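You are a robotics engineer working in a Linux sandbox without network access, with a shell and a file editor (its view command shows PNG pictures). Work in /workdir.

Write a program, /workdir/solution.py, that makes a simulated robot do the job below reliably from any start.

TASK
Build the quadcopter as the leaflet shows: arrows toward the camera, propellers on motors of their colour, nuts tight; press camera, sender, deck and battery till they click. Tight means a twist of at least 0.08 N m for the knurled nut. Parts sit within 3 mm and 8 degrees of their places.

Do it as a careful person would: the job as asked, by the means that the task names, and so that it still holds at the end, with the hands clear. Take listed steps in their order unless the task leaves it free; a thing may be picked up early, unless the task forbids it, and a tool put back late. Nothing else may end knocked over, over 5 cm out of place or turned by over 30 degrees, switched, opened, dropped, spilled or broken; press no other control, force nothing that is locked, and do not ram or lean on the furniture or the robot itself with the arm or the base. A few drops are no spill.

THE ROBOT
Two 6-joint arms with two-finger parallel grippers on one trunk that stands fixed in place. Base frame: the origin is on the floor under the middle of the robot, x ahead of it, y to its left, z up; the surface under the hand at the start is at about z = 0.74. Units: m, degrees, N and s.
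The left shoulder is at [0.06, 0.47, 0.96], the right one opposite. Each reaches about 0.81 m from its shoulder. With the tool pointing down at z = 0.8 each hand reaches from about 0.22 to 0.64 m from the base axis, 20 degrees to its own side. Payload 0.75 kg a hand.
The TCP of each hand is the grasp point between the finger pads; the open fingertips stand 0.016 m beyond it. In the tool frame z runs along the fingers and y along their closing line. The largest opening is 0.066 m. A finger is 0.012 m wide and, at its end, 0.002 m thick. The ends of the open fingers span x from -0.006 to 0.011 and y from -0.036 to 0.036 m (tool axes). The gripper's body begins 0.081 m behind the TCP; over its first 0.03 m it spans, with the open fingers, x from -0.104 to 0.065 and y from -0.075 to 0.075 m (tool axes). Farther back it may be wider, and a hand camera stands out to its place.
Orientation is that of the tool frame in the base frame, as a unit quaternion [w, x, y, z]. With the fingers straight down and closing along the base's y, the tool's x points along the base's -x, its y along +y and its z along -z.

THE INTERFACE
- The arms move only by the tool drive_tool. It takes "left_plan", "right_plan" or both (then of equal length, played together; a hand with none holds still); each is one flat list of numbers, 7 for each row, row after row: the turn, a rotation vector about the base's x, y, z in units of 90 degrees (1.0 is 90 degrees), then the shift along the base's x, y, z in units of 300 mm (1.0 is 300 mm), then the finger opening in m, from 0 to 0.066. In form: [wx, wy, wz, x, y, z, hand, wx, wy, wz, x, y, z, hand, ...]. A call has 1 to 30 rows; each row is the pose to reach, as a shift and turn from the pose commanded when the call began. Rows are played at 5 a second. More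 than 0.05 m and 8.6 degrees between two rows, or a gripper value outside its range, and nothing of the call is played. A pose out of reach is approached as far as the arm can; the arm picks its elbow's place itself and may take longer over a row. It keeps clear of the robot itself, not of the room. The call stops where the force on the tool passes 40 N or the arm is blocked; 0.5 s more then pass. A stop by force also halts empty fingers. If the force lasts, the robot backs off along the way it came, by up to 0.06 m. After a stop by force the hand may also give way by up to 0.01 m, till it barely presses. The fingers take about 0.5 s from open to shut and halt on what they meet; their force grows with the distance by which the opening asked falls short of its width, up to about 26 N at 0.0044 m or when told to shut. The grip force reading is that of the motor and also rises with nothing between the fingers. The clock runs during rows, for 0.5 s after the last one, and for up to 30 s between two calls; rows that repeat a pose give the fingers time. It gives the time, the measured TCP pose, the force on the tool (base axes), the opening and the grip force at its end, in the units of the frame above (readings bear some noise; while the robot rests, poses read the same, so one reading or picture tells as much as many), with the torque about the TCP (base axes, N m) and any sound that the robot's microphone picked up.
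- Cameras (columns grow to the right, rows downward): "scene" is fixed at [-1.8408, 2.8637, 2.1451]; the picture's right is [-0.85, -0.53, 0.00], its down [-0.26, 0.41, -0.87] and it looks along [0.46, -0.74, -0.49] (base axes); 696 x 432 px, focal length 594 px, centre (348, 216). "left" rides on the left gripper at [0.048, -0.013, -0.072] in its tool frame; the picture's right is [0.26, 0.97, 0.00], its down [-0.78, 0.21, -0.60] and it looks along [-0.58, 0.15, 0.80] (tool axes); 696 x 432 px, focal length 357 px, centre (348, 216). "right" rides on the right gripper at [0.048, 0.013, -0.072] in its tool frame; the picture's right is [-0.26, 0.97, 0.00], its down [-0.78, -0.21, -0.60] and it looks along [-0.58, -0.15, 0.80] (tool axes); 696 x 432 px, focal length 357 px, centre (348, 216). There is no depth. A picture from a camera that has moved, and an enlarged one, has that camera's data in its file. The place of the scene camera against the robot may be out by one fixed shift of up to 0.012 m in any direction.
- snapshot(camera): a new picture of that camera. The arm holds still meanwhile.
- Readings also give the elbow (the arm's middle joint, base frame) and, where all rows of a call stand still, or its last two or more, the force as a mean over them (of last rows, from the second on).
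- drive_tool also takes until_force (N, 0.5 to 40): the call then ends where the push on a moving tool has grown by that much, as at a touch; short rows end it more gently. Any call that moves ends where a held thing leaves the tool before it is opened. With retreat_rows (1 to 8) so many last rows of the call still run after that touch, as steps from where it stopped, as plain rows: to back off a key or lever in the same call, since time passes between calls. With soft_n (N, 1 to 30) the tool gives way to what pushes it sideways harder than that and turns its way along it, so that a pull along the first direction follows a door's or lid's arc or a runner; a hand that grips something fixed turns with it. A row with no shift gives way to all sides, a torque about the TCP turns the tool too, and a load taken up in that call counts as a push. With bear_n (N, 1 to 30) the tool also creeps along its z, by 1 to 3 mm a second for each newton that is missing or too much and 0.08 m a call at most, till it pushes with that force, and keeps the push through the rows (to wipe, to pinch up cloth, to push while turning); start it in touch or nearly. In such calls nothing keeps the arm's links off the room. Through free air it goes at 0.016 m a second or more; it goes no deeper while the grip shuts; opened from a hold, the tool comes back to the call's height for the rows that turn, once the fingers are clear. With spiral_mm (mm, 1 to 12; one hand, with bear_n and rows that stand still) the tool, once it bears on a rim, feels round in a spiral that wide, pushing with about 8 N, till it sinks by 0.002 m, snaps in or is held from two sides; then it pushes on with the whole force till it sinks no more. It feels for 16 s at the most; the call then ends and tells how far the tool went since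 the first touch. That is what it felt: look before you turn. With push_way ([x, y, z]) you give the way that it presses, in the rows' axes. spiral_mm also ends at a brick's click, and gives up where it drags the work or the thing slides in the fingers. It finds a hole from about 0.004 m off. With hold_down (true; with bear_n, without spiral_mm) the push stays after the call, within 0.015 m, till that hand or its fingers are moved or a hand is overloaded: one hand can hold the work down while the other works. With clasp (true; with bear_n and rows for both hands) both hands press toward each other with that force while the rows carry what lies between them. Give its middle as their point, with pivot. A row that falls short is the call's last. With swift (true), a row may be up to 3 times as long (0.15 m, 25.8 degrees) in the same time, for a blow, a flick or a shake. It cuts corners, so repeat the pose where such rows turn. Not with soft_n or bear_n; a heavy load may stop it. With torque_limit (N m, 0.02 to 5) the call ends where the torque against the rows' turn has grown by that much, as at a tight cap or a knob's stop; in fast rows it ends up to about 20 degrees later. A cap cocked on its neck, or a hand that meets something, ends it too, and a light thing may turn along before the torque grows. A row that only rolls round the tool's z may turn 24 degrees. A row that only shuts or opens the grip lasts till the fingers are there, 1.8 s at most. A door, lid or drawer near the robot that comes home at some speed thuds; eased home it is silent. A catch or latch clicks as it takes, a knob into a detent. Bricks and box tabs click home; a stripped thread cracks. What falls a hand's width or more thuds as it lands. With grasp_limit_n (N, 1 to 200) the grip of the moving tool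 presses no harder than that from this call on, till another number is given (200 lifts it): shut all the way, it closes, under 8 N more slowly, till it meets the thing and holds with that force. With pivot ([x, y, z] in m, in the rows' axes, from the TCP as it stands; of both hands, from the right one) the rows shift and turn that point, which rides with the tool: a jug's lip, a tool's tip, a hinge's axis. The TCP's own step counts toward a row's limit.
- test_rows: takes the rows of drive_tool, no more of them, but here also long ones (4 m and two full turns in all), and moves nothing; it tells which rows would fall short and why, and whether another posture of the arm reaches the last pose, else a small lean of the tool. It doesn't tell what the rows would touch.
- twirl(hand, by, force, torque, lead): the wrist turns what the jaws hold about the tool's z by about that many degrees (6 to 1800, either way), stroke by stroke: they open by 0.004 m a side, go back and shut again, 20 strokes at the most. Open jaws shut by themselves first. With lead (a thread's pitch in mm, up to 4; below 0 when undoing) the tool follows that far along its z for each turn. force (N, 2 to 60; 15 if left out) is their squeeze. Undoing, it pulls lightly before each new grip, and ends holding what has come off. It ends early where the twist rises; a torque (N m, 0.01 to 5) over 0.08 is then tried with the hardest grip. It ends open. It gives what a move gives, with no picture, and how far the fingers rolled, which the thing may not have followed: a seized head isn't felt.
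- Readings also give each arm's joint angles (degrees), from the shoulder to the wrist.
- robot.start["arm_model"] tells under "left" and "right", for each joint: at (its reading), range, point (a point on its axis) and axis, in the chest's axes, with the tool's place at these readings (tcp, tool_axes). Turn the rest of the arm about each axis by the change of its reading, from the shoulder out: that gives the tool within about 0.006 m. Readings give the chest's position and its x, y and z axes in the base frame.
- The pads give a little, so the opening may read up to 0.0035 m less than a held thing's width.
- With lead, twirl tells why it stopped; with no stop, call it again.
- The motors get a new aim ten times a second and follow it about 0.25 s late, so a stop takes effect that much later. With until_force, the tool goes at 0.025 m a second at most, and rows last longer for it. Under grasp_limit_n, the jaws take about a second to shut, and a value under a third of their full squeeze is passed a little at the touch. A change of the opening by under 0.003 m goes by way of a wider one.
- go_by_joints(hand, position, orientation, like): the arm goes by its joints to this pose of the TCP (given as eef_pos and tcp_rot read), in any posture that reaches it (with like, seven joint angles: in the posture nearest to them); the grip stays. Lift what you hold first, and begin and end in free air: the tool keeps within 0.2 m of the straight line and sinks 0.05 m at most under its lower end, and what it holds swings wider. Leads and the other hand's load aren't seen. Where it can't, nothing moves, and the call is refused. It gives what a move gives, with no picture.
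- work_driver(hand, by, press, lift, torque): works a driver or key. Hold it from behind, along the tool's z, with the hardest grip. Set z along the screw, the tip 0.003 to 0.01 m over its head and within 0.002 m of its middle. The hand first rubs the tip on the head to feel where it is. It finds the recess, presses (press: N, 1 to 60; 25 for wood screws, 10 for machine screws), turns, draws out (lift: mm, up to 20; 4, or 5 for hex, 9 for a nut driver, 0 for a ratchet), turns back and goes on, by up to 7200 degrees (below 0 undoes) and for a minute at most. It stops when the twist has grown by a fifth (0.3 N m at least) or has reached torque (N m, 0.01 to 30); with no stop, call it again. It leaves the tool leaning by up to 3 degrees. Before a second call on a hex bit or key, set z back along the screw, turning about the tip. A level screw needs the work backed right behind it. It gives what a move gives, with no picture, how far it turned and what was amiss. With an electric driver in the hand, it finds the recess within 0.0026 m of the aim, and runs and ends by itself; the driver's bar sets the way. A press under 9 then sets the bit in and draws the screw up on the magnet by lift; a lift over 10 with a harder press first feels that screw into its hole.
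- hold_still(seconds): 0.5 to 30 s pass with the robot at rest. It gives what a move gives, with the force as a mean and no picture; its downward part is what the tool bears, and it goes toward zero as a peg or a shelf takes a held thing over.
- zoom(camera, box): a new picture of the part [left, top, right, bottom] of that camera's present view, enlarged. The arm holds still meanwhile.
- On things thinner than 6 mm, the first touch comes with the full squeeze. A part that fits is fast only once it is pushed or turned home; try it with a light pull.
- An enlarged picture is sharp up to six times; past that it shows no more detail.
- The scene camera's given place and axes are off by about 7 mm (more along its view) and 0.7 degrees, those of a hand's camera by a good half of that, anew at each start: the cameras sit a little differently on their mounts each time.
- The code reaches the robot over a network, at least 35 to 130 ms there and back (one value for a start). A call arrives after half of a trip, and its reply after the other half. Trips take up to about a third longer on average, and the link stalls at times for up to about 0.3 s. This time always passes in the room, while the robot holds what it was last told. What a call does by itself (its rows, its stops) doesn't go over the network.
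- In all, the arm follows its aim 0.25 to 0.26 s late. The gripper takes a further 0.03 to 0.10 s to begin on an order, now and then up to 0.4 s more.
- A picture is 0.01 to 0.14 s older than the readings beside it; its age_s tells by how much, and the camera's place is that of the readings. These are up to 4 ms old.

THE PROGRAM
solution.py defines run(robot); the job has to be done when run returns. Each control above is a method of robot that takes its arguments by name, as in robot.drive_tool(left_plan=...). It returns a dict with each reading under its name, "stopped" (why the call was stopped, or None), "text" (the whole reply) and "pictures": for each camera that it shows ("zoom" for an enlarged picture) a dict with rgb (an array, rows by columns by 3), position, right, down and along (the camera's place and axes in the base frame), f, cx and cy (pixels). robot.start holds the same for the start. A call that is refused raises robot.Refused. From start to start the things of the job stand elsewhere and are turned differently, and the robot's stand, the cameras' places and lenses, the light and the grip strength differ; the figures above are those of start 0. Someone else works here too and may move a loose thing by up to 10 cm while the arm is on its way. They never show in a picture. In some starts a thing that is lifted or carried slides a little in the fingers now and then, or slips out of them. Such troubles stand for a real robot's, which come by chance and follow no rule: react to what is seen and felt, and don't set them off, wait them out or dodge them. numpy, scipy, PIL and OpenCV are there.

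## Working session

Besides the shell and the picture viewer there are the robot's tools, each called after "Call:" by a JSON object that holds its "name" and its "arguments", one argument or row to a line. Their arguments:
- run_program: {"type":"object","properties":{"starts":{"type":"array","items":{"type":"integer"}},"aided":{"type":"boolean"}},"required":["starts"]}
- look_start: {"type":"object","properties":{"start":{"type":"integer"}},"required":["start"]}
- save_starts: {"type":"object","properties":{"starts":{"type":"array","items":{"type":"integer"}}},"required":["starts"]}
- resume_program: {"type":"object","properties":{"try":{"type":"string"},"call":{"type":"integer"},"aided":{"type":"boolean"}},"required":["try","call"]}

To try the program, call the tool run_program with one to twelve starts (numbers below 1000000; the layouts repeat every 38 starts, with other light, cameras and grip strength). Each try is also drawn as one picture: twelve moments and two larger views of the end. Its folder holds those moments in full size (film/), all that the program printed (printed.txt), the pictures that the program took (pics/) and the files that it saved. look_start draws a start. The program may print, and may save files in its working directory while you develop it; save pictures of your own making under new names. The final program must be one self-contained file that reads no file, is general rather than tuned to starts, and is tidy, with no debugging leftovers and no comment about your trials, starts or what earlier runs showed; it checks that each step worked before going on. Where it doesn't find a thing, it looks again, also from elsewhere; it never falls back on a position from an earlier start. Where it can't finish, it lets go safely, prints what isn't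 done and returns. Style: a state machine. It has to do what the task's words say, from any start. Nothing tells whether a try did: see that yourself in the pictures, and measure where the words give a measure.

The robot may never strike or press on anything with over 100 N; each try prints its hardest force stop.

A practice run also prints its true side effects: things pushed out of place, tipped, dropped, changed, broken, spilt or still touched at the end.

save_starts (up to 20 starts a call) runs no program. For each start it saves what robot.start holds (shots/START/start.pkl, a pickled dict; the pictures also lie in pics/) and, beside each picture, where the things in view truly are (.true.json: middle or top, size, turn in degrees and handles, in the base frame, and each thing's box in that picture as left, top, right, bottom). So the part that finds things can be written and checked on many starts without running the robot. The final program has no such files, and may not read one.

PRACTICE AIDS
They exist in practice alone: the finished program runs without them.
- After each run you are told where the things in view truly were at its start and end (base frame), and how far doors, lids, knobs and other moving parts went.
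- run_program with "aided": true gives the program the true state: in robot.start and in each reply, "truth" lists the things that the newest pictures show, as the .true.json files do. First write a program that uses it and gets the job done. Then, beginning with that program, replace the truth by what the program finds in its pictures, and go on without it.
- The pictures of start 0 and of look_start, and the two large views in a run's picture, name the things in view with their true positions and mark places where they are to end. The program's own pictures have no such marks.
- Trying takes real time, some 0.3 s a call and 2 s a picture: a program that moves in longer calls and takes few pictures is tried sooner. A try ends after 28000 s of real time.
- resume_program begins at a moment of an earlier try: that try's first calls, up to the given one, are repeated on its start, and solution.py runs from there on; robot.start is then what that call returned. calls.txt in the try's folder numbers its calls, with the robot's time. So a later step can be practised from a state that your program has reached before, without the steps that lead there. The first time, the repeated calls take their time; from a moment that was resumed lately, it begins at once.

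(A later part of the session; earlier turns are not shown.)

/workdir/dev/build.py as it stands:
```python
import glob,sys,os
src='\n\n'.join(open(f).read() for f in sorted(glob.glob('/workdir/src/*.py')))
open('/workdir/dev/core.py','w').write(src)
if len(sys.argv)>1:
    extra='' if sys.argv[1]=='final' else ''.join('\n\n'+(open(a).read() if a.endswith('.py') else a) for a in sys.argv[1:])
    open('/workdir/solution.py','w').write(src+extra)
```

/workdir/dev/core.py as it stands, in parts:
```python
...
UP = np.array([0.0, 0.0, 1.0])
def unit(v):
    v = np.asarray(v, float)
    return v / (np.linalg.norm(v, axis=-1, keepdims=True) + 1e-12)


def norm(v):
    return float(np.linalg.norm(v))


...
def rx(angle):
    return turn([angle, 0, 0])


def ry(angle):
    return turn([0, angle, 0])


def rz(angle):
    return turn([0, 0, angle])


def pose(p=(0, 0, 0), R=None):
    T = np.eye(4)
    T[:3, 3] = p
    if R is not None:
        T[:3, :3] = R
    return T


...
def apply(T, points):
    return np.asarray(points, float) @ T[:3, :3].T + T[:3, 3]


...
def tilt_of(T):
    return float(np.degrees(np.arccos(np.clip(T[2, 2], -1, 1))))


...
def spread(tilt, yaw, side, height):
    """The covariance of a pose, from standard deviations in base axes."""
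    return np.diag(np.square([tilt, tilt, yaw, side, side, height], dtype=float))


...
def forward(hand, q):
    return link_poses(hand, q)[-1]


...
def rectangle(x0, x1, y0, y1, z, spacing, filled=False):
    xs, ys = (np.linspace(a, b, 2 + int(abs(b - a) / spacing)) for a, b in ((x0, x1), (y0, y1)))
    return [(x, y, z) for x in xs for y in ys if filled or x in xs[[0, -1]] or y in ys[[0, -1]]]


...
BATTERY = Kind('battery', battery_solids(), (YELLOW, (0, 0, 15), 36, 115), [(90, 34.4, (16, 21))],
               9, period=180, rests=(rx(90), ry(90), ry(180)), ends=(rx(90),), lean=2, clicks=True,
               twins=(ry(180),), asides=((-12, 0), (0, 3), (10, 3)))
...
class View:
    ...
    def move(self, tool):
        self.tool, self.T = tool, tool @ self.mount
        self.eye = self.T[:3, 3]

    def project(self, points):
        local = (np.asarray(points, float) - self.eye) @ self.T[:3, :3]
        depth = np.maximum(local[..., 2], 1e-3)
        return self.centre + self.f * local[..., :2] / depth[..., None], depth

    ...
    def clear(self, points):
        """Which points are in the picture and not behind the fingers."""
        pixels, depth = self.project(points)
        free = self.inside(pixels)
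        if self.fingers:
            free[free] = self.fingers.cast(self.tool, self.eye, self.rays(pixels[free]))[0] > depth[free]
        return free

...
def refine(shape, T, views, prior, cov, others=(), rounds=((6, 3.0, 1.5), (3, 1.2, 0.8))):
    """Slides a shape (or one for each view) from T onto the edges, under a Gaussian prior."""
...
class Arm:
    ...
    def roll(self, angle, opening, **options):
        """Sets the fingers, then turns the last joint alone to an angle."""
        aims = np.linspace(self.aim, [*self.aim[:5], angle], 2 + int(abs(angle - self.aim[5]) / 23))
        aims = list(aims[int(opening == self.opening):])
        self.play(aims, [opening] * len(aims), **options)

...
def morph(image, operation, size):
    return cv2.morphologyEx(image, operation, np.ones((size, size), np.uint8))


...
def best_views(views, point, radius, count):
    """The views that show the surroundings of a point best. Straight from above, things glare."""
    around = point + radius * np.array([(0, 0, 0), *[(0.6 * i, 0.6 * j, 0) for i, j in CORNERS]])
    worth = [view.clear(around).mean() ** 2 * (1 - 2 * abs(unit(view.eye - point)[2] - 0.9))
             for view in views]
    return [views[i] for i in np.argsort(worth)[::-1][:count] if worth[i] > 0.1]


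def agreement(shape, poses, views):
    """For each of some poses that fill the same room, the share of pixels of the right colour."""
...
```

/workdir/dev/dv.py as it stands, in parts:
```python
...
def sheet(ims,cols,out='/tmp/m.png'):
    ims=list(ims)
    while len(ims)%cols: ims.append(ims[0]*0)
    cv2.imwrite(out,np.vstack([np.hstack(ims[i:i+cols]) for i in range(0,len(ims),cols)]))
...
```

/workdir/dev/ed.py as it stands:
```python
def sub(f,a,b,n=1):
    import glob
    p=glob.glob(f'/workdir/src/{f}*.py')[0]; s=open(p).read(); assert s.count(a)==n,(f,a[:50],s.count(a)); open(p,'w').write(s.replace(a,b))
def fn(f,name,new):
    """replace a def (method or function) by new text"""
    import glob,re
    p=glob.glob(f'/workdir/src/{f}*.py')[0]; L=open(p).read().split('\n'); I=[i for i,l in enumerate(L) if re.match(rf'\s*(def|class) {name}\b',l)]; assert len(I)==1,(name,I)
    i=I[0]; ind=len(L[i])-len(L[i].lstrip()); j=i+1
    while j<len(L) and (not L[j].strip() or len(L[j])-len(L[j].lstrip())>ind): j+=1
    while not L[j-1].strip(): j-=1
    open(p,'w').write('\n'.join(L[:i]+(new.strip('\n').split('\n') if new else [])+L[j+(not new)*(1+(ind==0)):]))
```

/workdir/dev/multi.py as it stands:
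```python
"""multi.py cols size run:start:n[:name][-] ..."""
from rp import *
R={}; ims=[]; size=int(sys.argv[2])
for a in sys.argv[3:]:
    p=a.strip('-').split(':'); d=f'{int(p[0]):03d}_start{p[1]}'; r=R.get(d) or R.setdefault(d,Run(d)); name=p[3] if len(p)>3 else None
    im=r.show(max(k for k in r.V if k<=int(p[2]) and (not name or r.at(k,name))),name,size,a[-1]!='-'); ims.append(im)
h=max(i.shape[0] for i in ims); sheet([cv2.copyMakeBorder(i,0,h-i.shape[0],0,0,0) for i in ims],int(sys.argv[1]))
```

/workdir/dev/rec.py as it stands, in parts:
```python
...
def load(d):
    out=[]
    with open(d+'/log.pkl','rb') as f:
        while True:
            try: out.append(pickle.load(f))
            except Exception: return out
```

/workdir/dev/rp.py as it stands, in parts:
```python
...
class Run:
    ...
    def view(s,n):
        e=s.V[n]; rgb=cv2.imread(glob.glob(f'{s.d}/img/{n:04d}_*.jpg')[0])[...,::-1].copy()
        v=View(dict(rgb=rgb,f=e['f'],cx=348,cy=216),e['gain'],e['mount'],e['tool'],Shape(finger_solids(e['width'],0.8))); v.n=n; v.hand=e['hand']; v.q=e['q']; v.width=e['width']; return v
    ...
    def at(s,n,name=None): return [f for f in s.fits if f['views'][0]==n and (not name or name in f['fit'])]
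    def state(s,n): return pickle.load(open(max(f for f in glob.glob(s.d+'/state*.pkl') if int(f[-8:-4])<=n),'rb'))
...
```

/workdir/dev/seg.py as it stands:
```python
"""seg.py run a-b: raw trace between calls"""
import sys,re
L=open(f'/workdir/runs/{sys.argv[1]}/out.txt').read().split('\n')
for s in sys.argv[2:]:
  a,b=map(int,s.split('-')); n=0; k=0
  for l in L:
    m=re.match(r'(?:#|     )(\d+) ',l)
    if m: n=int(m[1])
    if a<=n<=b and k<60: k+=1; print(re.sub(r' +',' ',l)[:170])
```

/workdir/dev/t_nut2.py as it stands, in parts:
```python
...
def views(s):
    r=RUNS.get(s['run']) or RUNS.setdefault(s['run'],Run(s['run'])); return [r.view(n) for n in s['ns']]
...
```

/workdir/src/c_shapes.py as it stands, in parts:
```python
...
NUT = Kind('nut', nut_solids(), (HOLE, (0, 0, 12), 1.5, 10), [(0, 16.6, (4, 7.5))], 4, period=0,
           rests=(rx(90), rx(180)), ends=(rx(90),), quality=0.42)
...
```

View /tmp/m.png

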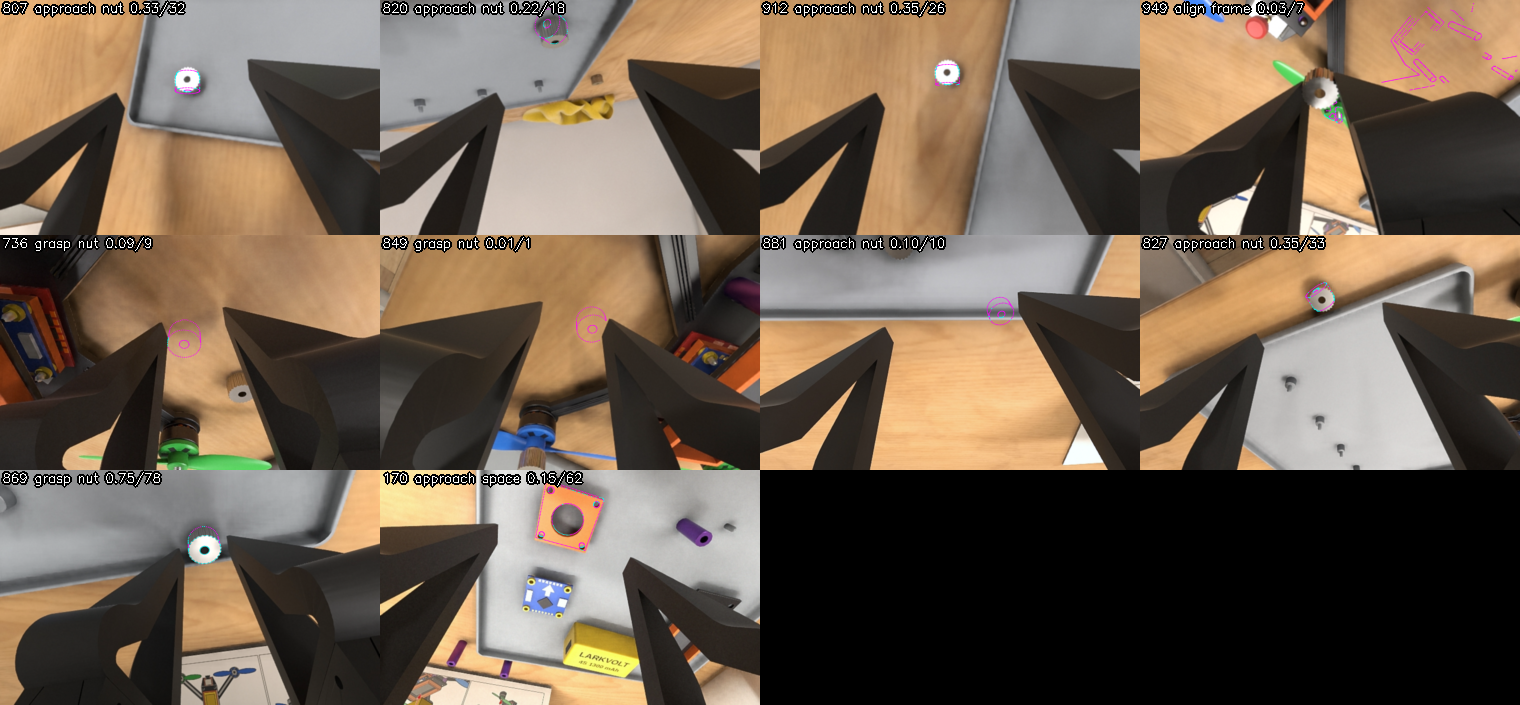

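```bash
cd /workdir/dev; sed -n 1,47p ../src/d_vision.py; sed -n 1,227p ../src/f_find.py
```

```text
# ---------------------------------------------------------------------------- pictures

WOOD_COLOUR = np.array([196.0, 150.0, 101.0])


def ramp(value, zero, one):
    return np.clip((value - zero) / (one - zero), 0, 1)


def colour_table():
    """How well each of 64 ** 3 white-balanced colours suits each material."""
    level = (np.arange(64, dtype=np.float32) * 4 + 2) / 255
    rgb = np.stack(np.meshgrid(level, level, level, indexing='ij'), -1).reshape(1, -1, 3)
    hue, sat, val = cv2.cvtColor(rgb, cv2.COLOR_RGB2HSV)[0].T

    def tint(low, high, soft, pale):
        off = np.abs(wrapped(hue - (low + high) / 2)) - (high - low) / 2
        return ramp(off, soft, 0) * ramp(sat, pale - 0.12, pale) * ramp(sat * val, 0.03, 0.08)

    plain = np.maximum(ramp(sat, 0.4, 0.25), ramp(val, 0.35, 0.2))
    return np.array([*np.ones((3, len(hue))), np.maximum(plain, tint(15, 45, 10, 0.25)),
                     plain * ramp(val, 0.95, 0.6), plain, plain * ramp(val, 0.2, 0.4),
                     tint(-14, 6, 6, 0.4), tint(9, 23, 5, 0.52), tint(44, 62, 6, 0.45),
                     tint(85, 150, 15, 0.3), tint(205, 238, 10, 0.38), tint(258, 335, 14, 0.3),
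                     np.maximum(tint(258, 335, 14, 0.14), tint(330, 364, 6, 0.35) * ramp(val, 0.62, 0.5)),
                     tint(26, 39, 5, 0.33)], np.float32)


SUITS = colour_table()


def suits(material, rgb):
    """How well colours suit a material, from 0 to 1."""
    level = rgb.astype(np.int32) >> 2
    return SUITS[material, level[..., 0] << 12 | level[..., 1] << 6 | level[..., 2]]


def white_balance(pictures):
    """Channel gains that give the table's wood its usual hue."""
    rgb = np.concatenate([p[::4, ::4].reshape(-1, 3) for p in pictures]).astype(np.float32)
    hue, sat, val = cv2.cvtColor(rgb[None] / 255, cv2.COLOR_RGB2HSV)[0].T
    wood = (hue > 20) & (hue < 44) & (sat > 0.3) & (val > 0.35) & (val < 0.97)
    if wood.sum() < 200:
        return np.ones(3)
    gain = np.median(WOOD_COLOUR / rgb[wood].clip(1) * rgb[wood, 1:2], axis=0)
    return gain / gain[1]

# ---------------------------------------------------------------------------- finding things

TOP_ONLY = {WHITE: 0.9, YELLOW: 0.5}  # how far a colour shows on a part's top face alone


class Blob:
    """A patch of one colour, measured as if it lay flat at height z."""

    def __init__(self, outline, z):
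        middle, sides, _ = cv2.minAreaRect(np.float32(outline[:, :2]))
        self.middle = np.r_[middle, z]
        self.length, self.width = max(sides), min(sides)


def morph(image, operation, size):
    return cv2.morphologyEx(image, operation, np.ones((size, size), np.uint8))


def outlines(mask):
    contours = cv2.findContours(np.uint8(mask), cv2.RETR_EXTERNAL, cv2.CHAIN_APPROX_SIMPLE)[0]
    return [contour[:, 0] for contour in contours]


def ring(inner, outer):
    radius = np.hypot(*np.mgrid[-int(outer):int(outer) + 1, -int(outer):int(outer) + 1])
    return np.uint8((radius >= inner) & (radius <= outer))


def ring_mean(image, inner, outer):
    return cv2.filter2D(np.float32(image), -1, ring(inner, outer) / ring(inner, outer).sum())


def spots(view, material, z):
    """Marks without a colour: a hole in an even grey ring, or a white block by a black lens."""
    half = int(1.4 * (view.eye[2] - z))
    corner = view.eye[:2] - half
    lens = np.array([[view.f, 0, view.centre[0]], [0, view.f, view.centre[1]], [0, 0, 1]])
    plane = lens @ view.T[:3, :3].T @ np.array([[1, 0, -half], [0, 1, -half], [0, 0, z - view.eye[2]]])
    rgb = cv2.warpPerspective(view.rgb, plane, (2 * half,) * 2,
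                              flags=cv2.INTER_LINEAR | cv2.WARP_INVERSE_MAP)
    pale = cv2.min(rgb[..., 0], cv2.min(rgb[..., 1], rgb[..., 2]))
    if material == HOLE:
        low, high = cv2.erode(pale, ring(5, 6)), cv2.dilate(pale, ring(5, 6))
        mask = (pale < np.float32(0.8) * low) & (low > np.float32(0.8) * high) & (low > 45)
        mask &= ring_mean(morph(pale, cv2.MORPH_GRADIENT, 3) > 10, 7.8, 8.8) > 0.55
        mask &= ring_mean(suits(GREY, rgb), 4, 7) > 0.5
    else:
        low = cv2.erode(pale, ring(0, 5))
        mask = (low > np.float32(1.06) * cv2.dilate(low, ring(16, 18))) & (suits(WHITE, rgb) > 0.5)
        mask &= cv2.erode(cv2.blur(rgb[..., 0], (5, 5)), ring(12, 16)) < np.float32(0.42) * low
    return [Blob(outline + corner, z) for outline in outlines(morph(np.uint8(mask), cv2.MORPH_DILATE, 3))]


def blobs(view, material, z, close=5):
    if material in (HOLE, WHITE):
        found = spots(view, material, z)
    else:
        mask = morph(np.uint8(suits(material, view.rgb) > 0.5), cv2.MORPH_OPEN, 2)
        found = [Blob(view.on_plane(outline, z), z)
                 for outline in outlines(morph(mask, cv2.MORPH_CLOSE, close))
                 if cv2.contourArea(outline) > 12]
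    return [b for b in found if 180 < b.middle[0] < 850 and abs(b.middle[1]) < 750]


def marks(kind, views, known):
    """The points where the sight lines to a kind's colour patches meet, likeliest first."""
    taken = np.reshape([apply(thing.T, middle) for thing in known for solid, middle
                        in zip(thing.shape.solids, thing.shape.middles) if solid.material == kind.colour], (-1, 3))
    z = TABLE + 8 + kind.mark[2]
    lines = [(i, view.eye, b.middle) for i, view in enumerate(views)
             for b in blobs(view, kind.colour, z) if kind.sizes[0] < b.length < kind.sizes[1]
             and unit(view.eye - b.middle)[2] > 0.55
             and (np.linalg.norm(np.cross(taken - view.eye, unit(b.middle - view.eye)), axis=1) > 5).all()]
    if not lines:
        return
    source, eyes, middles = map(np.array, zip(*lines))
    levels = TABLE + np.arange(2.0, 70, 2)
    points = eyes + (middles - eyes) * ((levels[:, None] - eyes[:, 2]) / (z - eyes[:, 2]))[..., None]
    radius = 2.5 + 0.1 * kind.sizes[1]
    votes = np.outer(0.2 - np.abs(levels - z) / 500, np.ones(len(lines)))
    for level, vote in zip(points, votes):
        a, b = cKDTree(level).query_pairs(radius, output_type='ndarray').T
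        worth = (1 - np.linalg.norm(level[a] - level[b], axis=1) / radius) * (source[a] != source[b])
        np.add.at(vote, np.r_[a, b], np.r_[worth, worth])
    while votes.any():
        level, line = np.unravel_index(votes.argmax(), votes.shape)
        members = np.linalg.norm(points[level] - points[level, line], axis=1) < radius
        votes[:, members] = 0
        yield np.median(points[level, members], axis=0)


def best_views(views, point, radius, count):
    """The views that show the surroundings of a point best. Straight from above, things glare."""
    around = point + radius * np.array([(0, 0, 0), *[(0.6 * i, 0.6 * j, 0) for i, j in CORNERS]])
    worth = [view.clear(around).mean() ** 2 * (1 - 2 * abs(unit(view.eye - point)[2] - 0.9))
             for view in views]
    return [views[i] for i in np.argsort(worth)[::-1][:count] if worth[i] > 0.1]


def agreement(shape, poses, views):
    """For each of some poses that fill the same room, the share of pixels of the right colour."""
    total, count = np.ones(len(poses)), 1
    for view in views:
        pixels = view.project(apply(poses[0], shape.corners))[0]
        grid = np.stack(np.meshgrid(*np.linspace(pixels.min(0), pixels.max(0), 50).T), -1)
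        grid = grid[view.clear(view.on_plane(grid, poses[0][2, 3]))]
        materials = np.array([shape.cast(T, view.eye, view.rays(grid))[2] for T in poses])
        telling = (materials > METAL).all(0)
        total += suits(materials[:, telling], view.at(grid[telling])).sum(1)
        count += telling.sum()
    return total / count


def true_twin(kind, T, views):
    """The one among the poses with the same outline whose colours suit the views."""
    poses = [T] + [T @ pose(kind.shape.middle, R) @ pose(-kind.shape.middle) for R in kind.twins]
    return poses[(agreement(kind.shape, poses, views) + 0.005 * np.eye(len(poses))[0]).argmax()]


def knurled(T, views):
    """Whether knurls show where a nut that stood like this would have its smooth top."""
    top = apply(T, NUT.shape.middle) + [rz(angle) @ [5.3, 0, 6] for angle in range(0, 360, 20)]
    shades = np.float32([view.at(view.project(top)[0])[:, 2] for view in views])
    roughness = np.abs(shades - np.roll(shades, 1, 1)).mean(1) / (shades.mean(1) + 20)
    return abs(T[2, 2]) > 0.9 and np.median(roughness) > 0.085


def true_side(T, views):
    """The pose of a nut that seems to stand. Upside down, it shows the edges of its collar too."""
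    if knurled(T, views):
        lying = [pose(apply(T, NUT.shape.middle) + 2.3 * UP - R @ NUT.shape.middle, R)
                 for R in NUT.turns(rx(90), 12)]
        return locate(NUT.shape, lying, views, spread(0.5, 10, 4, 0.5), 6).T
    poses = sorted([T, T @ pose(NUT.height * UP, rx(180))], key=tilt_of)
    upright, flipped = (refine(NUT.shape, T, views, T, spread(0.5, 5, 3, 0.7)).support for T in poses)
    return poses[int(flipped > 1.15 * upright)]


def true_turn(shape, T, view, others):
    """The pose of a propeller that may have been turned on its shaft; T if the view doesn't tell."""
    for angles in ([0], range(-90, 90, 6)) if view.clear([T[:3, 3]])[0] else ([0],):
        fit = locate(shape, [T @ pose(R=rz(angle)) for angle in angles], [view], spread(0.5, 4, 1, 0.5), 2, others)
        if fit.quality > 0.5 and fit.support > 70:
            return fit.T
    return T


def fit_part(kind, point, marked, views):
    """The best fit of a part, lying or leaning in any way, whose mark or middle is at this point."""
    def starts(turns, count):
        below = TOP_ONLY.get(kind.colour, 0) * np.ptp(kind.shape.solids[0].corners @ turns[0][2]) / 2
        guesses = [pose(point - (R @ kind.mark + below * UP if marked else R @ kind.shape.middle), R)
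                   for R in turns]
        return sweep(kind.shape, guesses, views[0], cov, 6)[:count] if views else []

    def merit(fit):
        if kind.twins and fit.quality > 0.1:
            fit.T = true_twin(kind, fit.T, views)
        if kind is NUT and fit.quality > 0.1 and knurled(fit.T, views[:4]):
            fit.quality *= 0.65
        fit.merit = (fit.quality * fit.support ** 0.2 * (1.15 if tilt_of(fit.T) < 9 else 1)
                     * agreement(kind.shape, [fit.T], views[:4])[0] ** 2)
        return fit.merit

    views, cov = best_views(views, point, kind.shape.radius, 8), spread(kind.lean, 10, 4, 4)
    fits = [refine(kind.shape, T, views[:4], guess, cov, rounds=((9, 5, 2), (4, 2, 1.2)))
            for rest in kind.rests if kind is not NUT or rest[2, 2] > -0.5
            for _, T, guess in starts(kind.turns(rest, 12), 4 if rest[2, 2] > 0.5 else 2)]
    best = max(fits or [Fit(pose(point), cov)], key=merit)
    if best.quality < 0.1:
        return best
    leaning = [best.T]
    if best.quality < 0.3:
        leaning += [T for _, T, _ in starts([R @ turn(35 * axis) for R in kind.turns(np.eye(3), 12)
                                             for axis in np.r_[np.eye(2, 3), -np.eye(2, 3)]], 2)]
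    for T in leaning:
        for _ in range(2):
            fit = refine(kind.shape, T, views[:4], T, spread(20, 10, 5, 5),
                         rounds=((16, 8, 3), (7, 3, 1.5), (4, 2, 1.2)))
            T = fit.T
        if kind.slant(T) > 9 and fit.quality > max(best.quality + 0.08, kind.quality + 0.12):
            best = max(best, fit, key=merit)
    return best


def fit_points(view, T, points, pixels, cov):
    """The pose near T that puts points of a shape on their pixels, and its misfit."""
    prior, stiffness = T, np.linalg.inv(cov)
    for _ in range(4):
        here = view.project(apply(T, points))[0].ravel()
        J = np.array([view.project(apply(nudged(T, 0.01 * step), points))[0].ravel() - here
                      for step in np.eye(6)]).T / 0.01 / 1.5
        miss, back = (np.ravel(pixels) - here) / 1.5, difference(prior, T)
        T = nudged(T, np.linalg.solve(J.T @ J + stiffness, J.T @ miss + stiffness @ back))
    return T, miss @ miss + back @ stiffness @ back


def find_frame(view, cov):
    """The bare frame's fit and kind, from its motors. Its front is where the orange cradle is."""
    motors = [(b.middle, colour) for colour in (BLUE, GREEN)
              for b in blobs(view, colour, TABLE + MOTOR_TOP - 1)
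              if 20 < b.width < 45 and b.length < 1.45 * b.width]
    cradles = [b.middle for b in blobs(view, ORANGE, TABLE + 15, 9) if 12 < b.length < 45]
    points = np.array([(x, y, MOTOR_TOP - 1) for x, y in MOTORS] + [(0, -64, 15)])
    guesses = {}
    for (a, _), (b, _) in itertools.combinations(motors, 2):
        for i, j in itertools.permutations(range(4), 2):
            if abs(norm(b - a) / norm(points[j] - points[i]) - 1) > 0.2:
                continue
            R = swing(points[j] - points[i], b - a)
            T = pose((a + b - R @ (points[i] + points[j])) / 2, R)
            places = apply(T, points)
            match = tuple((k, n) for k in range(4) for n, (p, _) in enumerate(motors)
                          if norm(p - places[k]) < 28)
            swapped = {motors[n][1] != MOTOR_COLOURS[k] for k, n in match}
            if len(swapped) == 1 and any(norm(cradle - places[4]) < 25 for cradle in cradles):
                pixels = view.project([motors[n][0] for _, n in match])[0]
                T, misfit = fit_points(view, T, points[[k for k, _ in match]], pixels, cov)
                guesses[match] = misfit - 30 * len(match), T, FRAMES[swapped.pop()]
    best = Fit(np.eye(4), cov), None
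    for _, T, kind in sorted(guesses.values(), key=lambda guess: guess[0])[:2]:
        fit = refine(kind.shape, T, [view], T, cov, rounds=((10, 6, 3), (6, 3, 1.5), (3, 1.2, 0.8)))
        if fit.quality > best[0].quality:
            best = fit, kind
    return best
```

```bash
cd /workdir/dev; grep -A1 -E "^MOVE (nut|battery)" ../runs/026_start55/out.txt | grep -oE "^#[0-9]+" | tr '\n' ' '; python seg.py 026_start55 926-951 | grep -E "frame|search" | cut -c1-100; python seg.py 026_start62 169-172 | head -5; python multi.py 6 255 26:55:805:nut 26:55:805:nut- 26:55:818:nut- 26:55:910:nut- 26:79:825:nut 26:79:825:nut- 26:62:170:spacer 26:62:170:spacer- 26:55:1065:batt 26:55:1065:batt- 26:55:1069:batt- 26:55:1073:batt-
```

```text
#495 #647 #649 #724 #726 #806 #817 #819 #830 #911 #922 #924 #935 #958 #1057 #1077 #1079 #1081 #1083 #1085 #1087 #1108 #1110 #1131 #1133 #1135 #927 search 2341s
 934 frame q0.23 s14 [ 0.4 -0.1 -0. -7.9 10.7 0.7]
 947 frame q0.02 s8 [ 0. 0. 7. 5.5 2.2 -0. ]
 949 frame q0.01 s4 [-0. 0. 2.1 8.8 2.7 -0. ]
 949 frame q0.03 s7 [-0. 0.1 -3. 19.8 20.1 0. ]
ALIGN: the frame is not where it was
#950 search 2379s
#169 choose 601s
MOVE spacer left cost 0.1 tilt 1 0 gaps 13.0 13.0 from [430.1 264.8 751.9] to [401.3 36.9 756.4] seat
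#169 approach 602s
 170 spacer q0.21 s87 [ 0.2 -0.8 -1.1 0.1 0.2 -1. ]
 170 spacer q0.15 s62 [-0.6 2.2 -1.7 0.4 0.5 -5.7]
```

View /tmp/m.png

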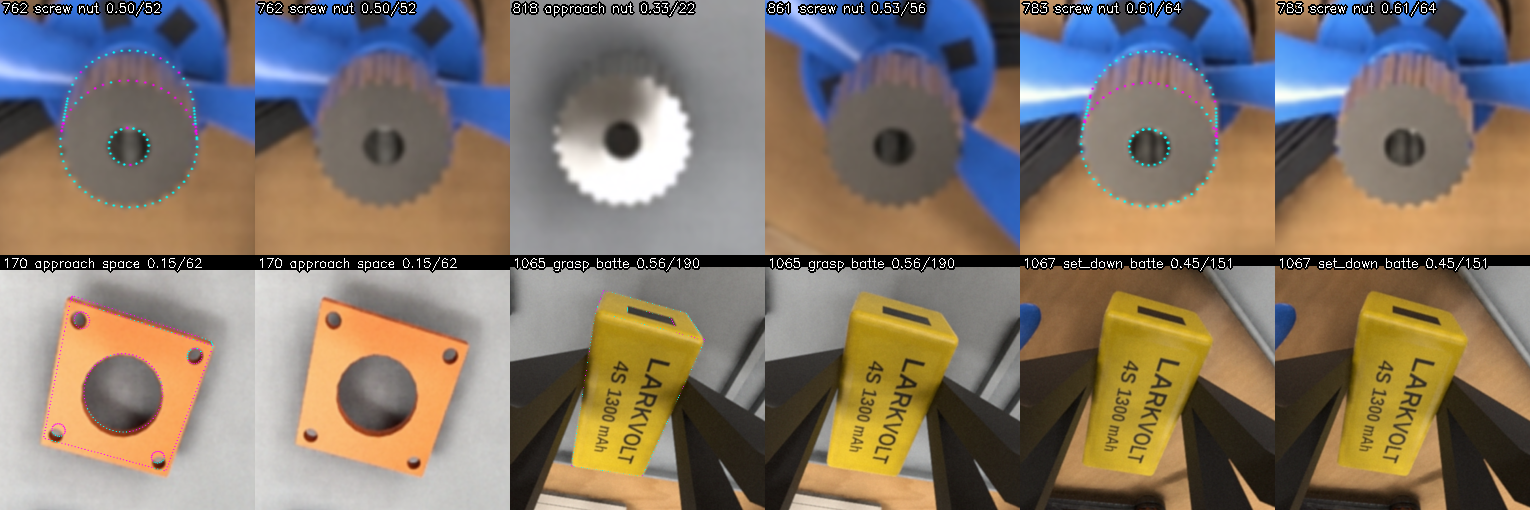

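```bash
cd /workdir/dev; grep -n "def battery_solids" -A6 ../src/c_shapes.py; grep -n "^FRAMES" -A3 ../src/c_shapes.py; cat > t_side.py <<'E'
from rp import *
np.set_printoptions(precision=2,suppress=True,linewidth=170)
N=[];B=[]
for d in sorted(glob.glob('/workdir/runs/02[2-6]_*')):
    try: r=Run(d)
    except Exception: continue
    for f in r.fits:
        if f['tag']!='approach' or f['reach']!=14 or f['q']<0.3 or f['fit'] not in('nut','battery'): continue
        v=r.view(f['views'][0]); k=r.kinds[f['fit']]; P=v.project(apply(f['T'],k.shape.corners))[0]; c=(P.min(0)+P.max(0))/2; z=max(np.ptp(P,axis=0))*1.3
        im=cv2.warpAffine(v.rgb[...,::-1],np.array([[120/z,0,60-c[0]*120/z],[0,120/z,60-c[1]*120/z]]),(120,120),flags=cv2.INTER_CUBIC)
        (N if k is NUT else B).append((d[-11:].strip('/'),f['views'][0],f['T'],v,im))
pickle.dump((N,B),open('/workdir/cache/side.pkl','wb')); print(len(N),len(B))
E
python t_side.py; cat > t_x.py <<'E'
from rp import *
N,B=pickle.load(open('/workdir/cache/side.pkl','rb'))
R=[]
for d,n,T,v,im in N:
    m=apply(T,NUT.shape.middle)-2.3*UP*(abs(T[2,2])<0.5)
    top = m + [rz(angle) @ [5.3, 0, 6] for angle in range(0, 360, 20)]
    s=np.float32(v.at(v.project(top)[0])[:,2]); a=np.abs(s-np.roll(s,1)).mean()/(s.mean()+20)
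    b=np.median(np.abs(2*s-np.roll(s,1)-np.roll(s,-1)))/(s.mean()+20)
    c=(np.abs(s-np.roll(s,1)).sum()-2*np.ptp(s))/18/(s.mean()+20)
    P=[pose(m-6*UP),pose(m+6*UP,rx(180))]; u,f=(refine(NUT.shape,T,[v],T,spread(0.5,5,3,0.7)).support for T in P)
    R.append((a,b,c,f/u,im,d,n))
def lab(x): 
    im=x[4].copy()
    for i,t in enumerate((f'{x[0]:.3f} {x[1]:.3f}',f'{x[2]:.3f} {x[3]:.2f}',f'{x[5][1:3]}:{x[5][9:]}:{x[6]}')): cv2.putText(im,t,(1,(10,22,116)[i]),0,0.4,(0,255,255),1)
    return im
sheet([lab(x) for k in (0,3) for x in sorted(R,key=lambda x:-x[k])[:24]],12)
E
python t_x.py
```

```text
131:def battery_solids():
132-    return [box(0, 0, 17.2, 35.7, 0.5, 29.6, YELLOW),
133-            *[box(0, y, 7.8, 0.5, 16.3, 24.6, DARK) for y in (-35.6, 35.6)]]
134-
135-
136-def propeller_solids(colour):
137-    pitch = 1 if colour == BLUE else -1
255:FRAMES = [Kind('frame', frame_solids(colours), (ORANGE, (0, -64, 15), 12, 45), [(90, 47.8, (5,))],
256-               quality=0.33) for colours in (MOTOR_COLOURS, MOTOR_COLOURS[::-1])]
257-QUARTERS = rz(90), rz(180), rz(270)
258-TOPPLING = rx(79), rx(-79), ry(79), ry(-79)
238 80
```

View /tmp/m.png

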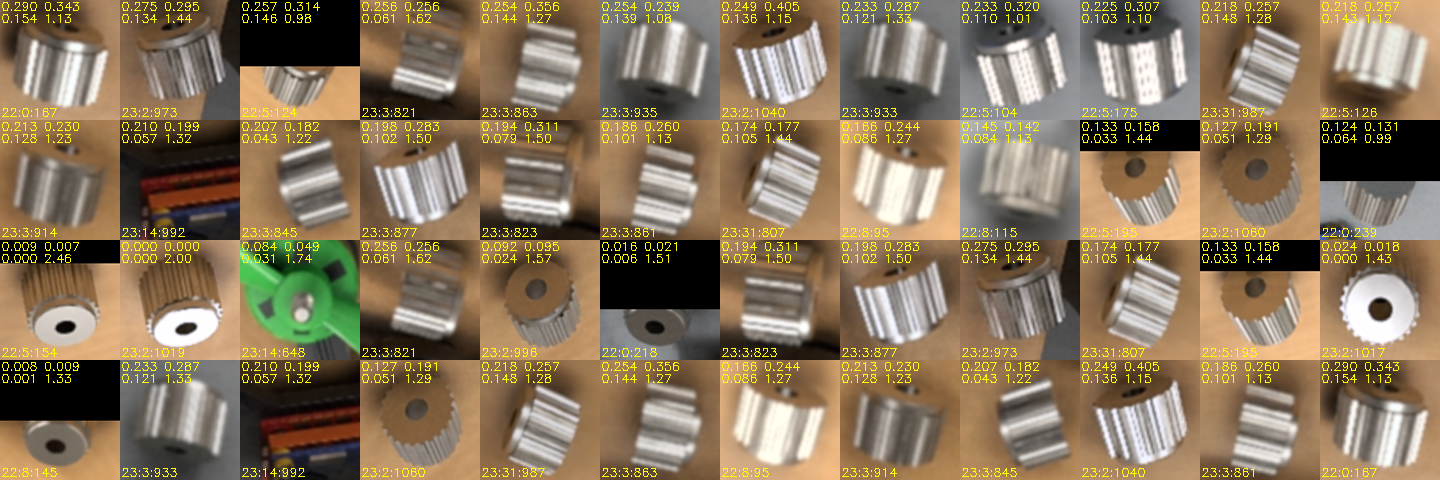

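```bash
cd /workdir/dev; sed -i 's/^for d,n,T,v,im in N:/for d,n,T,v,im in [x for x in N if abs(x[2][2,2])>.9]:/; s/^sheet.*//' t_x.py; cat >> t_x.py <<'E'
Q=[]
for d,n,T,v,im in B:
    if abs(T[2,2])<.9: continue
    P=sorted([T,T@pose(BATTERY.shape.middle,ry(180))@pose(-BATTERY.shape.middle)],key=tilt_of); a=agreement(BATTERY.shape,P,[v])
    pts=apply(P[0],[(x,y,29.6) for x in np.arange(-10,10,.5) for y in np.arange(-24,24,.5)]); pts=pts[v.clear(pts)]; s=np.float32(v.at(v.project(pts)[0])[:,0])
    Q.append((a[1]-a[0],a[0],(s<0.7*np.percentile(s,80)).mean() if len(s) else 0,len(s)/3840,im,d,n))
sheet([lab(x) for k in (0,1,3) for x in sorted(R,key=lambda x:-x[k])[:12]]+[lab(x) for x in sorted(Q,key=lambda x:-x[0])[:12]]+[lab(x) for x in sorted(Q,key=lambda x:x[2])[:12]],12)
E
python t_x.py
```

```text
(no output)
```

View /tmp/m.png

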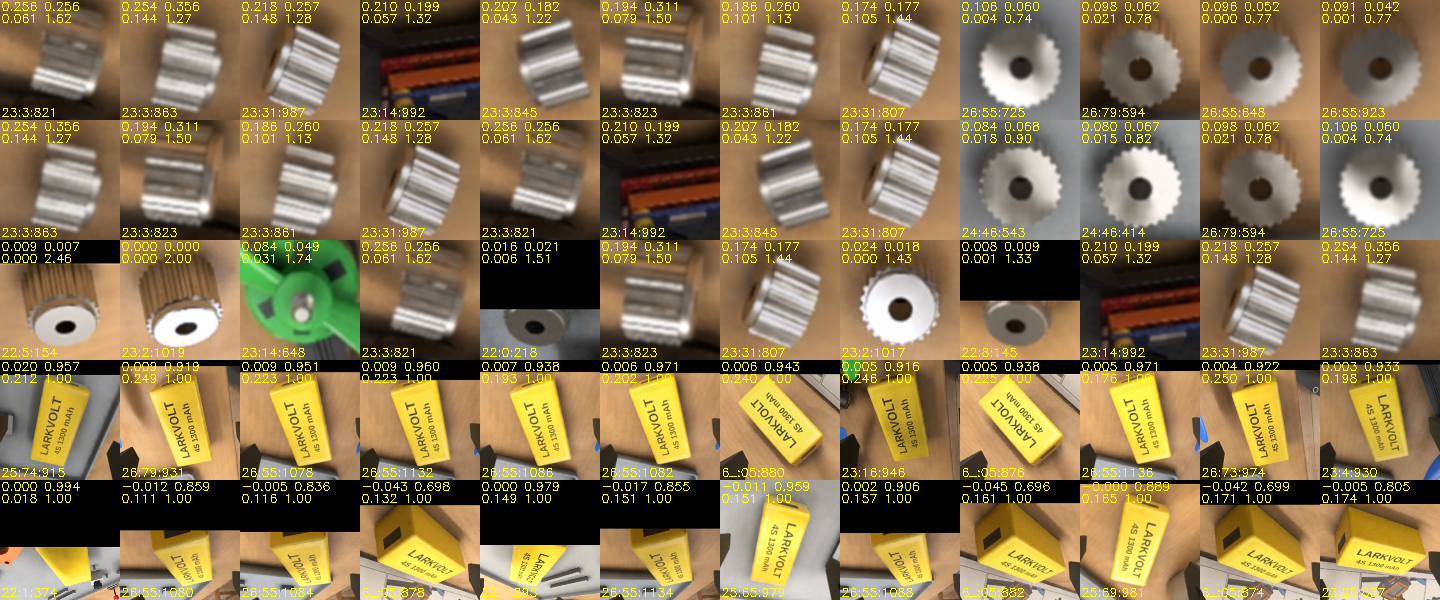

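```bash
cd /workdir/dev; python - <<'E'
from ed import *
fn('f','true_twin','''
def lettering(T, views):
    """How much the face that would be the battery's top looks printed on; below 0 if it is plain."""
    points, marks = apply(T, rectangle(-10, 10, -24, 24, BATTERY.height, 0.7, True)), 0.0
    for view in views:
        shades = view.at(view.project(points[view.clear(points)])[0])[:, 0]
        if len(shades) > len(points) / 3 and unit(view.eye - points[0]) @ T[:3, 2] > 0.3:
            marks += (shades < 0.78 * np.percentile(shades, 80)).mean() - 0.08
    return marks


def true_twin(kind, T, views):
    """The one among the poses with the same outline whose colours or lettering suit the views."""
    poses = [T] + [T @ pose(kind.shape.middle, R) @ pose(-kind.shape.middle) for R in kind.twins]
    scores = [lettering(T, views) for T in poses] if kind is BATTERY else agreement(kind.shape, poses, views)
    return poses[(scores + 0.005 * np.eye(len(poses))[0]).argmax()]
''')
sub('f','''    roughness = np.abs(shades - np.roll(shades, 1, 1)).mean(1) / (shades.mean(1) + 20)
    return abs(T[2, 2]) > 0.9 and np.median(roughness) > 0.085''','''    roughness = np.median(np.abs(np.diff(shades, 2)), axis=1) / (shades.mean(1) + 20)
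    return abs(T[2, 2]) > 0.9 and np.median(roughness) > 0.11''')
sub('f','points, marks = apply','points, score = apply'); sub('f','            marks += (shades','            score += (shades'); sub('f','    return marks\n','    return score\n')
E
python build.py; cat > t_x.py <<'E'
from rp import *
np.set_printoptions(precision=2,suppress=True,linewidth=170)
N,B=pickle.load(open('/workdir/cache/side.pkl','rb'))
print('close',np.sort([lettering(min([T,T@pose(BATTERY.shape.middle,ry(180))@pose(-BATTERY.shape.middle)],key=tilt_of),[v]) for d,n,T,v,im in B if abs(T[2,2])>.9])[:12])
far=[];tw={};Q={}
for d in sorted(glob.glob('/workdir/runs/02[356]_*')):
    r=Run(d); st=r.state(int(min(glob.glob(d+'/state*'))[-8:-4]))
    for nm,T,_ in st['parts']:
        if nm=='battery':
            V=[r.view(n) for n in r.V if n<st['n']]
            for v in V: v.mount=st['arms'][v.hand][1]; v.move(forward(v.hand,v.q+st['arms'][v.hand][0]))
            T=min([T,T@pose(BATTERY.shape.middle,ry(180))@pose(-BATTERY.shape.middle)],key=tilt_of); V=best_views(V,T[:3,3],40,8); far.append(lettering(T,V)/len(V))
    for f in r.fits:
        if f['tag']=='approach' and f['reach']==14:
            Q.setdefault(f['fit'],[]).append((round(f['q'],2),d[-11:].strip('/')[1:].replace('_start',':')+f":{f['views'][0]}"))
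            if 'board' in f['fit'] and f['q']>.25:
                k=r.kinds[f['fit']]; a=np.sort(agreement(k.shape,[f['T']@pose(R=rz(y)) for y in range(0,360,90)],[r.view(f['views'][0])])); tw.setdefault(k.name,[]).append(a[-1]-a[-2])
print('far',np.sort(far)[:10])
for k,x in tw.items(): print(k,np.sort(x)[:8],np.median(x))
for k,x in Q.items(): print(k,np.median([a for a,_ in x]),*[f'{a} {b},' for a,b in sorted(x) if a>.13][:5])
E
python t_x.py
```

```text
close [0.06 0.13 0.13 0.13 0.13 0.13 0.14 0.15 0.15 0.15 0.15 0.16]
far [-0.02 -0.02 -0.01  0.    0.04  0.05  0.05  0.07  0.07  0.07]
power board [0.04 0.04 0.04 0.04 0.04 0.04 0.04 0.04] 0.04187890472173317
flight board [0.14 0.15 0.15 0.15 0.15 0.15 0.15 0.15] 0.16253273519146721
frame 0.61 0.44 23:31:786, 0.5 23:4:706, 0.52 23:4:69, 0.52 25:90:496, 0.52 26:55:346,
power board 0.57 0.46 6:105:95, 0.48 23:3:108, 0.48 25:69:119, 0.48 25:74:99, 0.49 25:57:122,
spacer 0.88 0.21 26:62:170, 0.68 25:65:97, 0.69 26:79:135, 0.7 26:62:181, 0.76 25:57:156,
flight board 0.57 0.45 25:65:130, 0.49 25:65:152, 0.49 25:69:177, 0.51 25:74:161, 0.51 26:66:153,
camera 0.705 0.51 25:65:189, 0.52 25:71:76, 0.55 25:57:210, 0.56 25:43:188, 0.56 25:60:121,
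sender 0.59 0.44 23:10:245, 0.47 26:72:231, 0.49 25:41:336, 0.5 26:55:227, 0.5 26:68:222,
standoff 0.715 0.47 23:10:368, 0.48 25:71:269, 0.49 25:74:296, 0.49 26:64:348, 0.5 26:79:288,
deck 0.67 0.51 25:71:395, 0.51 26:62:442, 0.53 23:7:383, 0.58 26:72:459, 0.59 25:57:473,
blue propeller 0.82 0.69 25:57:523, 0.72 23:6:554, 0.73 23:4:442, 0.74 23:16:573, 0.74 25:74:423,
green propeller 0.76 0.28 25:41:810, 0.48 25:41:814, 0.51 25:41:659, 0.55 25:41:812, 0.59 25:41:800,
nut 0.78 0.16 23:31:1019, 0.17 23:14:1004, 0.22 23:3:808, 0.23 26:55:820, 0.24 23:31:1008,
battery 0.57 0.22 23:16:949, 0.32 23:4:930, 0.39 26:55:1111, 0.43 26:55:1109, 0.44 23:29:857,
```

```bash
cd /workdir/dev; cat > t_x.py <<'E'
from rp import *
ims=[]
def rect(T,v):
    pts=apply(T,rectangle(-10,10,-24,24,29.6,0.7,True)); ok=v.clear(pts); s=v.at(v.project(pts)[0]).reshape(30,-1,3)
    return ok,s
def add(T,v,t):
    T=min([T,T@pose(BATTERY.shape.middle,ry(180))@pose(-BATTERY.shape.middle)],key=tilt_of)
    if abs(T[2,2])<.9: T=min([T@pose(BATTERY.shape.middle,ry(a))@pose(-BATTERY.shape.middle+2*UP) for a in(90,270)],key=tilt_of); t+='s'
    ok,s=rect(T,v)
    if ok.mean()<.5 or T[2,2]<.9: return
    g=np.float32(s[...,0]); c=(morph(g,cv2.MORPH_BLACKHAT,15).ravel()[ok]).mean()/g.mean()
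    im=cv2.resize(s[...,::-1],(140,60)); im=cv2.copyMakeBorder(im,24,0,0,2,0); cv2.putText(im,t,(1,10),0,.38,(255,255,255)); cv2.putText(im,f'{lettering(T,[v]):.2f} {c:.3f} d{norm(v.eye-T[:3,3]):.0f}',(1,21),0,.38,(255,255,255)); ims.append((c,im))
for d in sorted(glob.glob('/workdir/runs/02[26]_*')):
    try: r=Run(d); st=r.state(int(min(glob.glob(d+'/state*'))[-8:-4]))
    except Exception: continue
    for nm,T,_ in st['parts']:
        if nm=='battery':
            V=[r.view(n) for n in r.V if n<st['n']]
            for v in V: v.mount=st['arms'][v.hand][1]; v.move(forward(v.hand,v.q+st['arms'][v.hand][0]))
            for v in best_views(V,T[:3,3],40,3): add(T,v,f'{d[-11:]}:{v.n}')
    for f in r.fits:
        if f['fit']=='battery' and f['tag'] in('approach','inspect','grasp') and f['q']>.25 and '022' in d: add(f['T'],r.view(f['views'][0]),f"{d[-11:]}:{f['views'][0]}")
print(len(ims)); sheet([i for _,i in sorted(ims,key=lambda x:x[0])[:50]],10)
E
python t_x.py
```

```text
35
```

View /tmp/m.png

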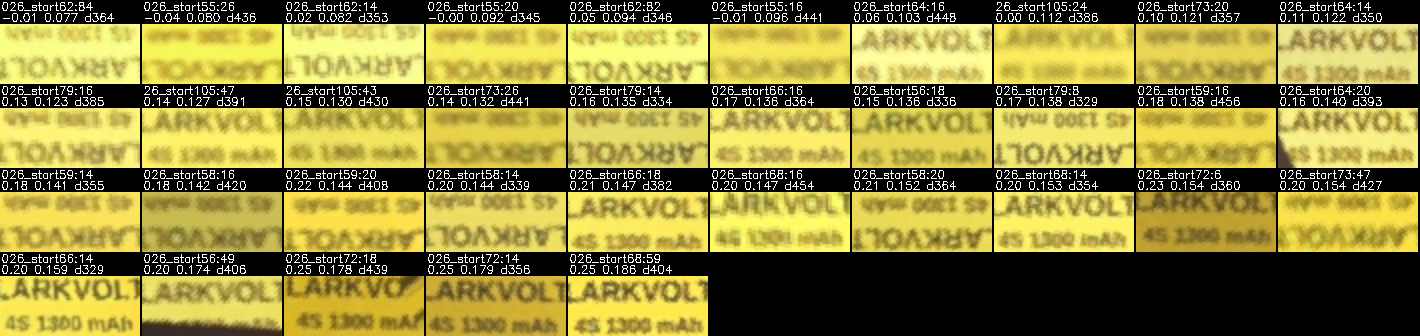

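```bash
cd /workdir/dev; python - <<'E'
from ed import *
fn('f','lettering','''
def lettering(T, views):
    """How much the face that would be the battery's top looks printed on; below 0 if it is plain."""
    points, score = apply(T, [[(x, y, BATTERY.height) for x in range(-10, 11)] for y in range(-24, 25)]), 0.0
    for view in views:
        clear, shades = view.clear(points), view.at(view.project(points)[0])[..., 0]
        if clear.mean() > 0.6 and unit(view.eye - points[24, 10]) @ T[:3, 2] > 0.3:
            score += morph(shades, cv2.MORPH_BLACKHAT, 11)[clear].mean() / (shades[clear].mean() + 1) - 0.045
    return score
''')
E
python build.py; cat > t_x.py <<'E'
from rp import *
np.set_printoptions(precision=3,suppress=True,linewidth=170)
N,B=pickle.load(open('/workdir/cache/side.pkl','rb'))
up=lambda T:min([T,T@pose(BATTERY.shape.middle,ry(180))@pose(-BATTERY.shape.middle)],key=tilt_of)
print('close',np.sort([lettering(up(T),[v]) for d,n,T,v,im in B if abs(T[2,2])>.9])[:8])
for d in sorted(glob.glob('/workdir/runs/022_*')):
    r=Run(d); o=[(f['views'][0],round(tilt_of(f['T'])),round(lettering(up(f['T']),[r.view(f['views'][0])]),3)) for f in r.fits if f['fit']=='battery' and f['q']>.25 and abs(f['T'][2,2])>.9]
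    if o: print(d[-8:],*[f'{a}:{b}:{c}' for a,b,c in o[:14]])
# colours: bright pixels
H=np.zeros((9,8))
for d in sorted(glob.glob('/workdir/runs/02[56]_*')):
    r=Run(d)
    for f in r.fits:
        if f['fit']=='spacer' and f['tag']=='approach':
            v=r.view(f['views'][0]); s=v.at(v.project(apply(f['T'],[rz(a)@[15,0,5] for a in range(0,360,90)]))[0]).mean(0)
            h=cv2.cvtColor(np.float32([[s/255]]),cv2.COLOR_RGB2HSV)[0,0]
            if h[0]>21: print(d[-8:],s.round(),h.round(2),r.V[v.n]['gain'].round(2))
        if f['fit']=='nut' and f['tag']=='approach':
            h=cv2.cvtColor(np.float32(r.view(f['views'][0]).rgb[::3,::3]/255),cv2.COLOR_RGB2HSV).reshape(-1,3); h=h[(h[:,0]>24)&(h[:,0]<34)]
            H+=np.histogram2d(h[:,2],h[:,1],[np.arange(.55,1.01,.05),np.arange(.4,.81,.05)])[0]
print(H.astype(int))
E
python t_x.py
```

```text
close [-0.035  0.059  0.06   0.07   0.071  0.073  0.074  0.075]
2_start0 261:2:0.128 263:0:0.149 267:1:0.162 270:1:0.16 383:2:0.0 391:0:0.112
2_start1 295:0:0.074 297:1:0.0 301:1:0.0 304:1:0.0 354:178:0.0 354:178:0.0 362:179:-0.037 374:179:-0.035 376:179:0.0 380:180:0.0 383:179:0.0 413:1:0.043
_start11 275:1:0.131 277:1:0.159 279:1:0.151 282:1:0.153
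_start12 158:1:0.12 160:0:0.139 163:1:0.147 166:1:0.157
_start13 136:1:0.083 138:1:0.122 142:1:0.132 145:1:0.127
_start15 118:1:0.087 120:1:0.105 122:1:0.106 125:1:0.102
2_start9 97:1:0.145 99:0:0.161 103:1:0.152 106:0:0.154
_start57 [251. 161.  99.] [24.37  0.61  0.98] [0.99 1.   1.  ]
_start65 [255. 164.  98.] [25.14  0.62  1.  ] [1.08 1.   0.96]
_start69 [236. 142.  88.] [22.08  0.63  0.93] [1.03 1.   0.97]
_start70 [249. 153.  95.] [22.57  0.62  0.98] [1.   1.   1.02]
_start55 [247. 140.  79.] [21.76  0.68  0.97] [0.97 1.   1.  ]
_start56 [246. 126.  60.] [21.24  0.76  0.96] [0.97 1.   1.05]
_start62 [250. 173. 102.] [28.79  0.59  0.98] [0.99 1.   0.99]
_start62 [250. 174. 102.] [29.09  0.59  0.98] [0.99 1.   0.99]
_start62 [250. 147.  78.] [24.1   0.69  0.98] [0.99 1.   0.99]
_start64 [246. 149.  95.] [21.66  0.61  0.96] [1.01 1.   0.99]
_start79 [255. 169. 110.] [24.35  0.57  1.  ] [1.   1.   1.01]
[[  9510  21263  27365   3134     35      8      9      4]
 [ 12839  43038  45137   2060     22     17     13      9]
 [ 19460  87782  60126   2458     14     10     12      6]
 [ 28515 134544  53230    730      7      1      3      2]
 [ 34923 152452  35876    678     11      3      0      0]
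 [ 45493 182138  39265    466     15      1      0      0]
 [ 49832 124858  21424    100     14      2      0      0]
 [ 33707  80099   9765     75     59      9      0      0]
 [ 42480  49437   1674    428    192     33      5      0]]
```

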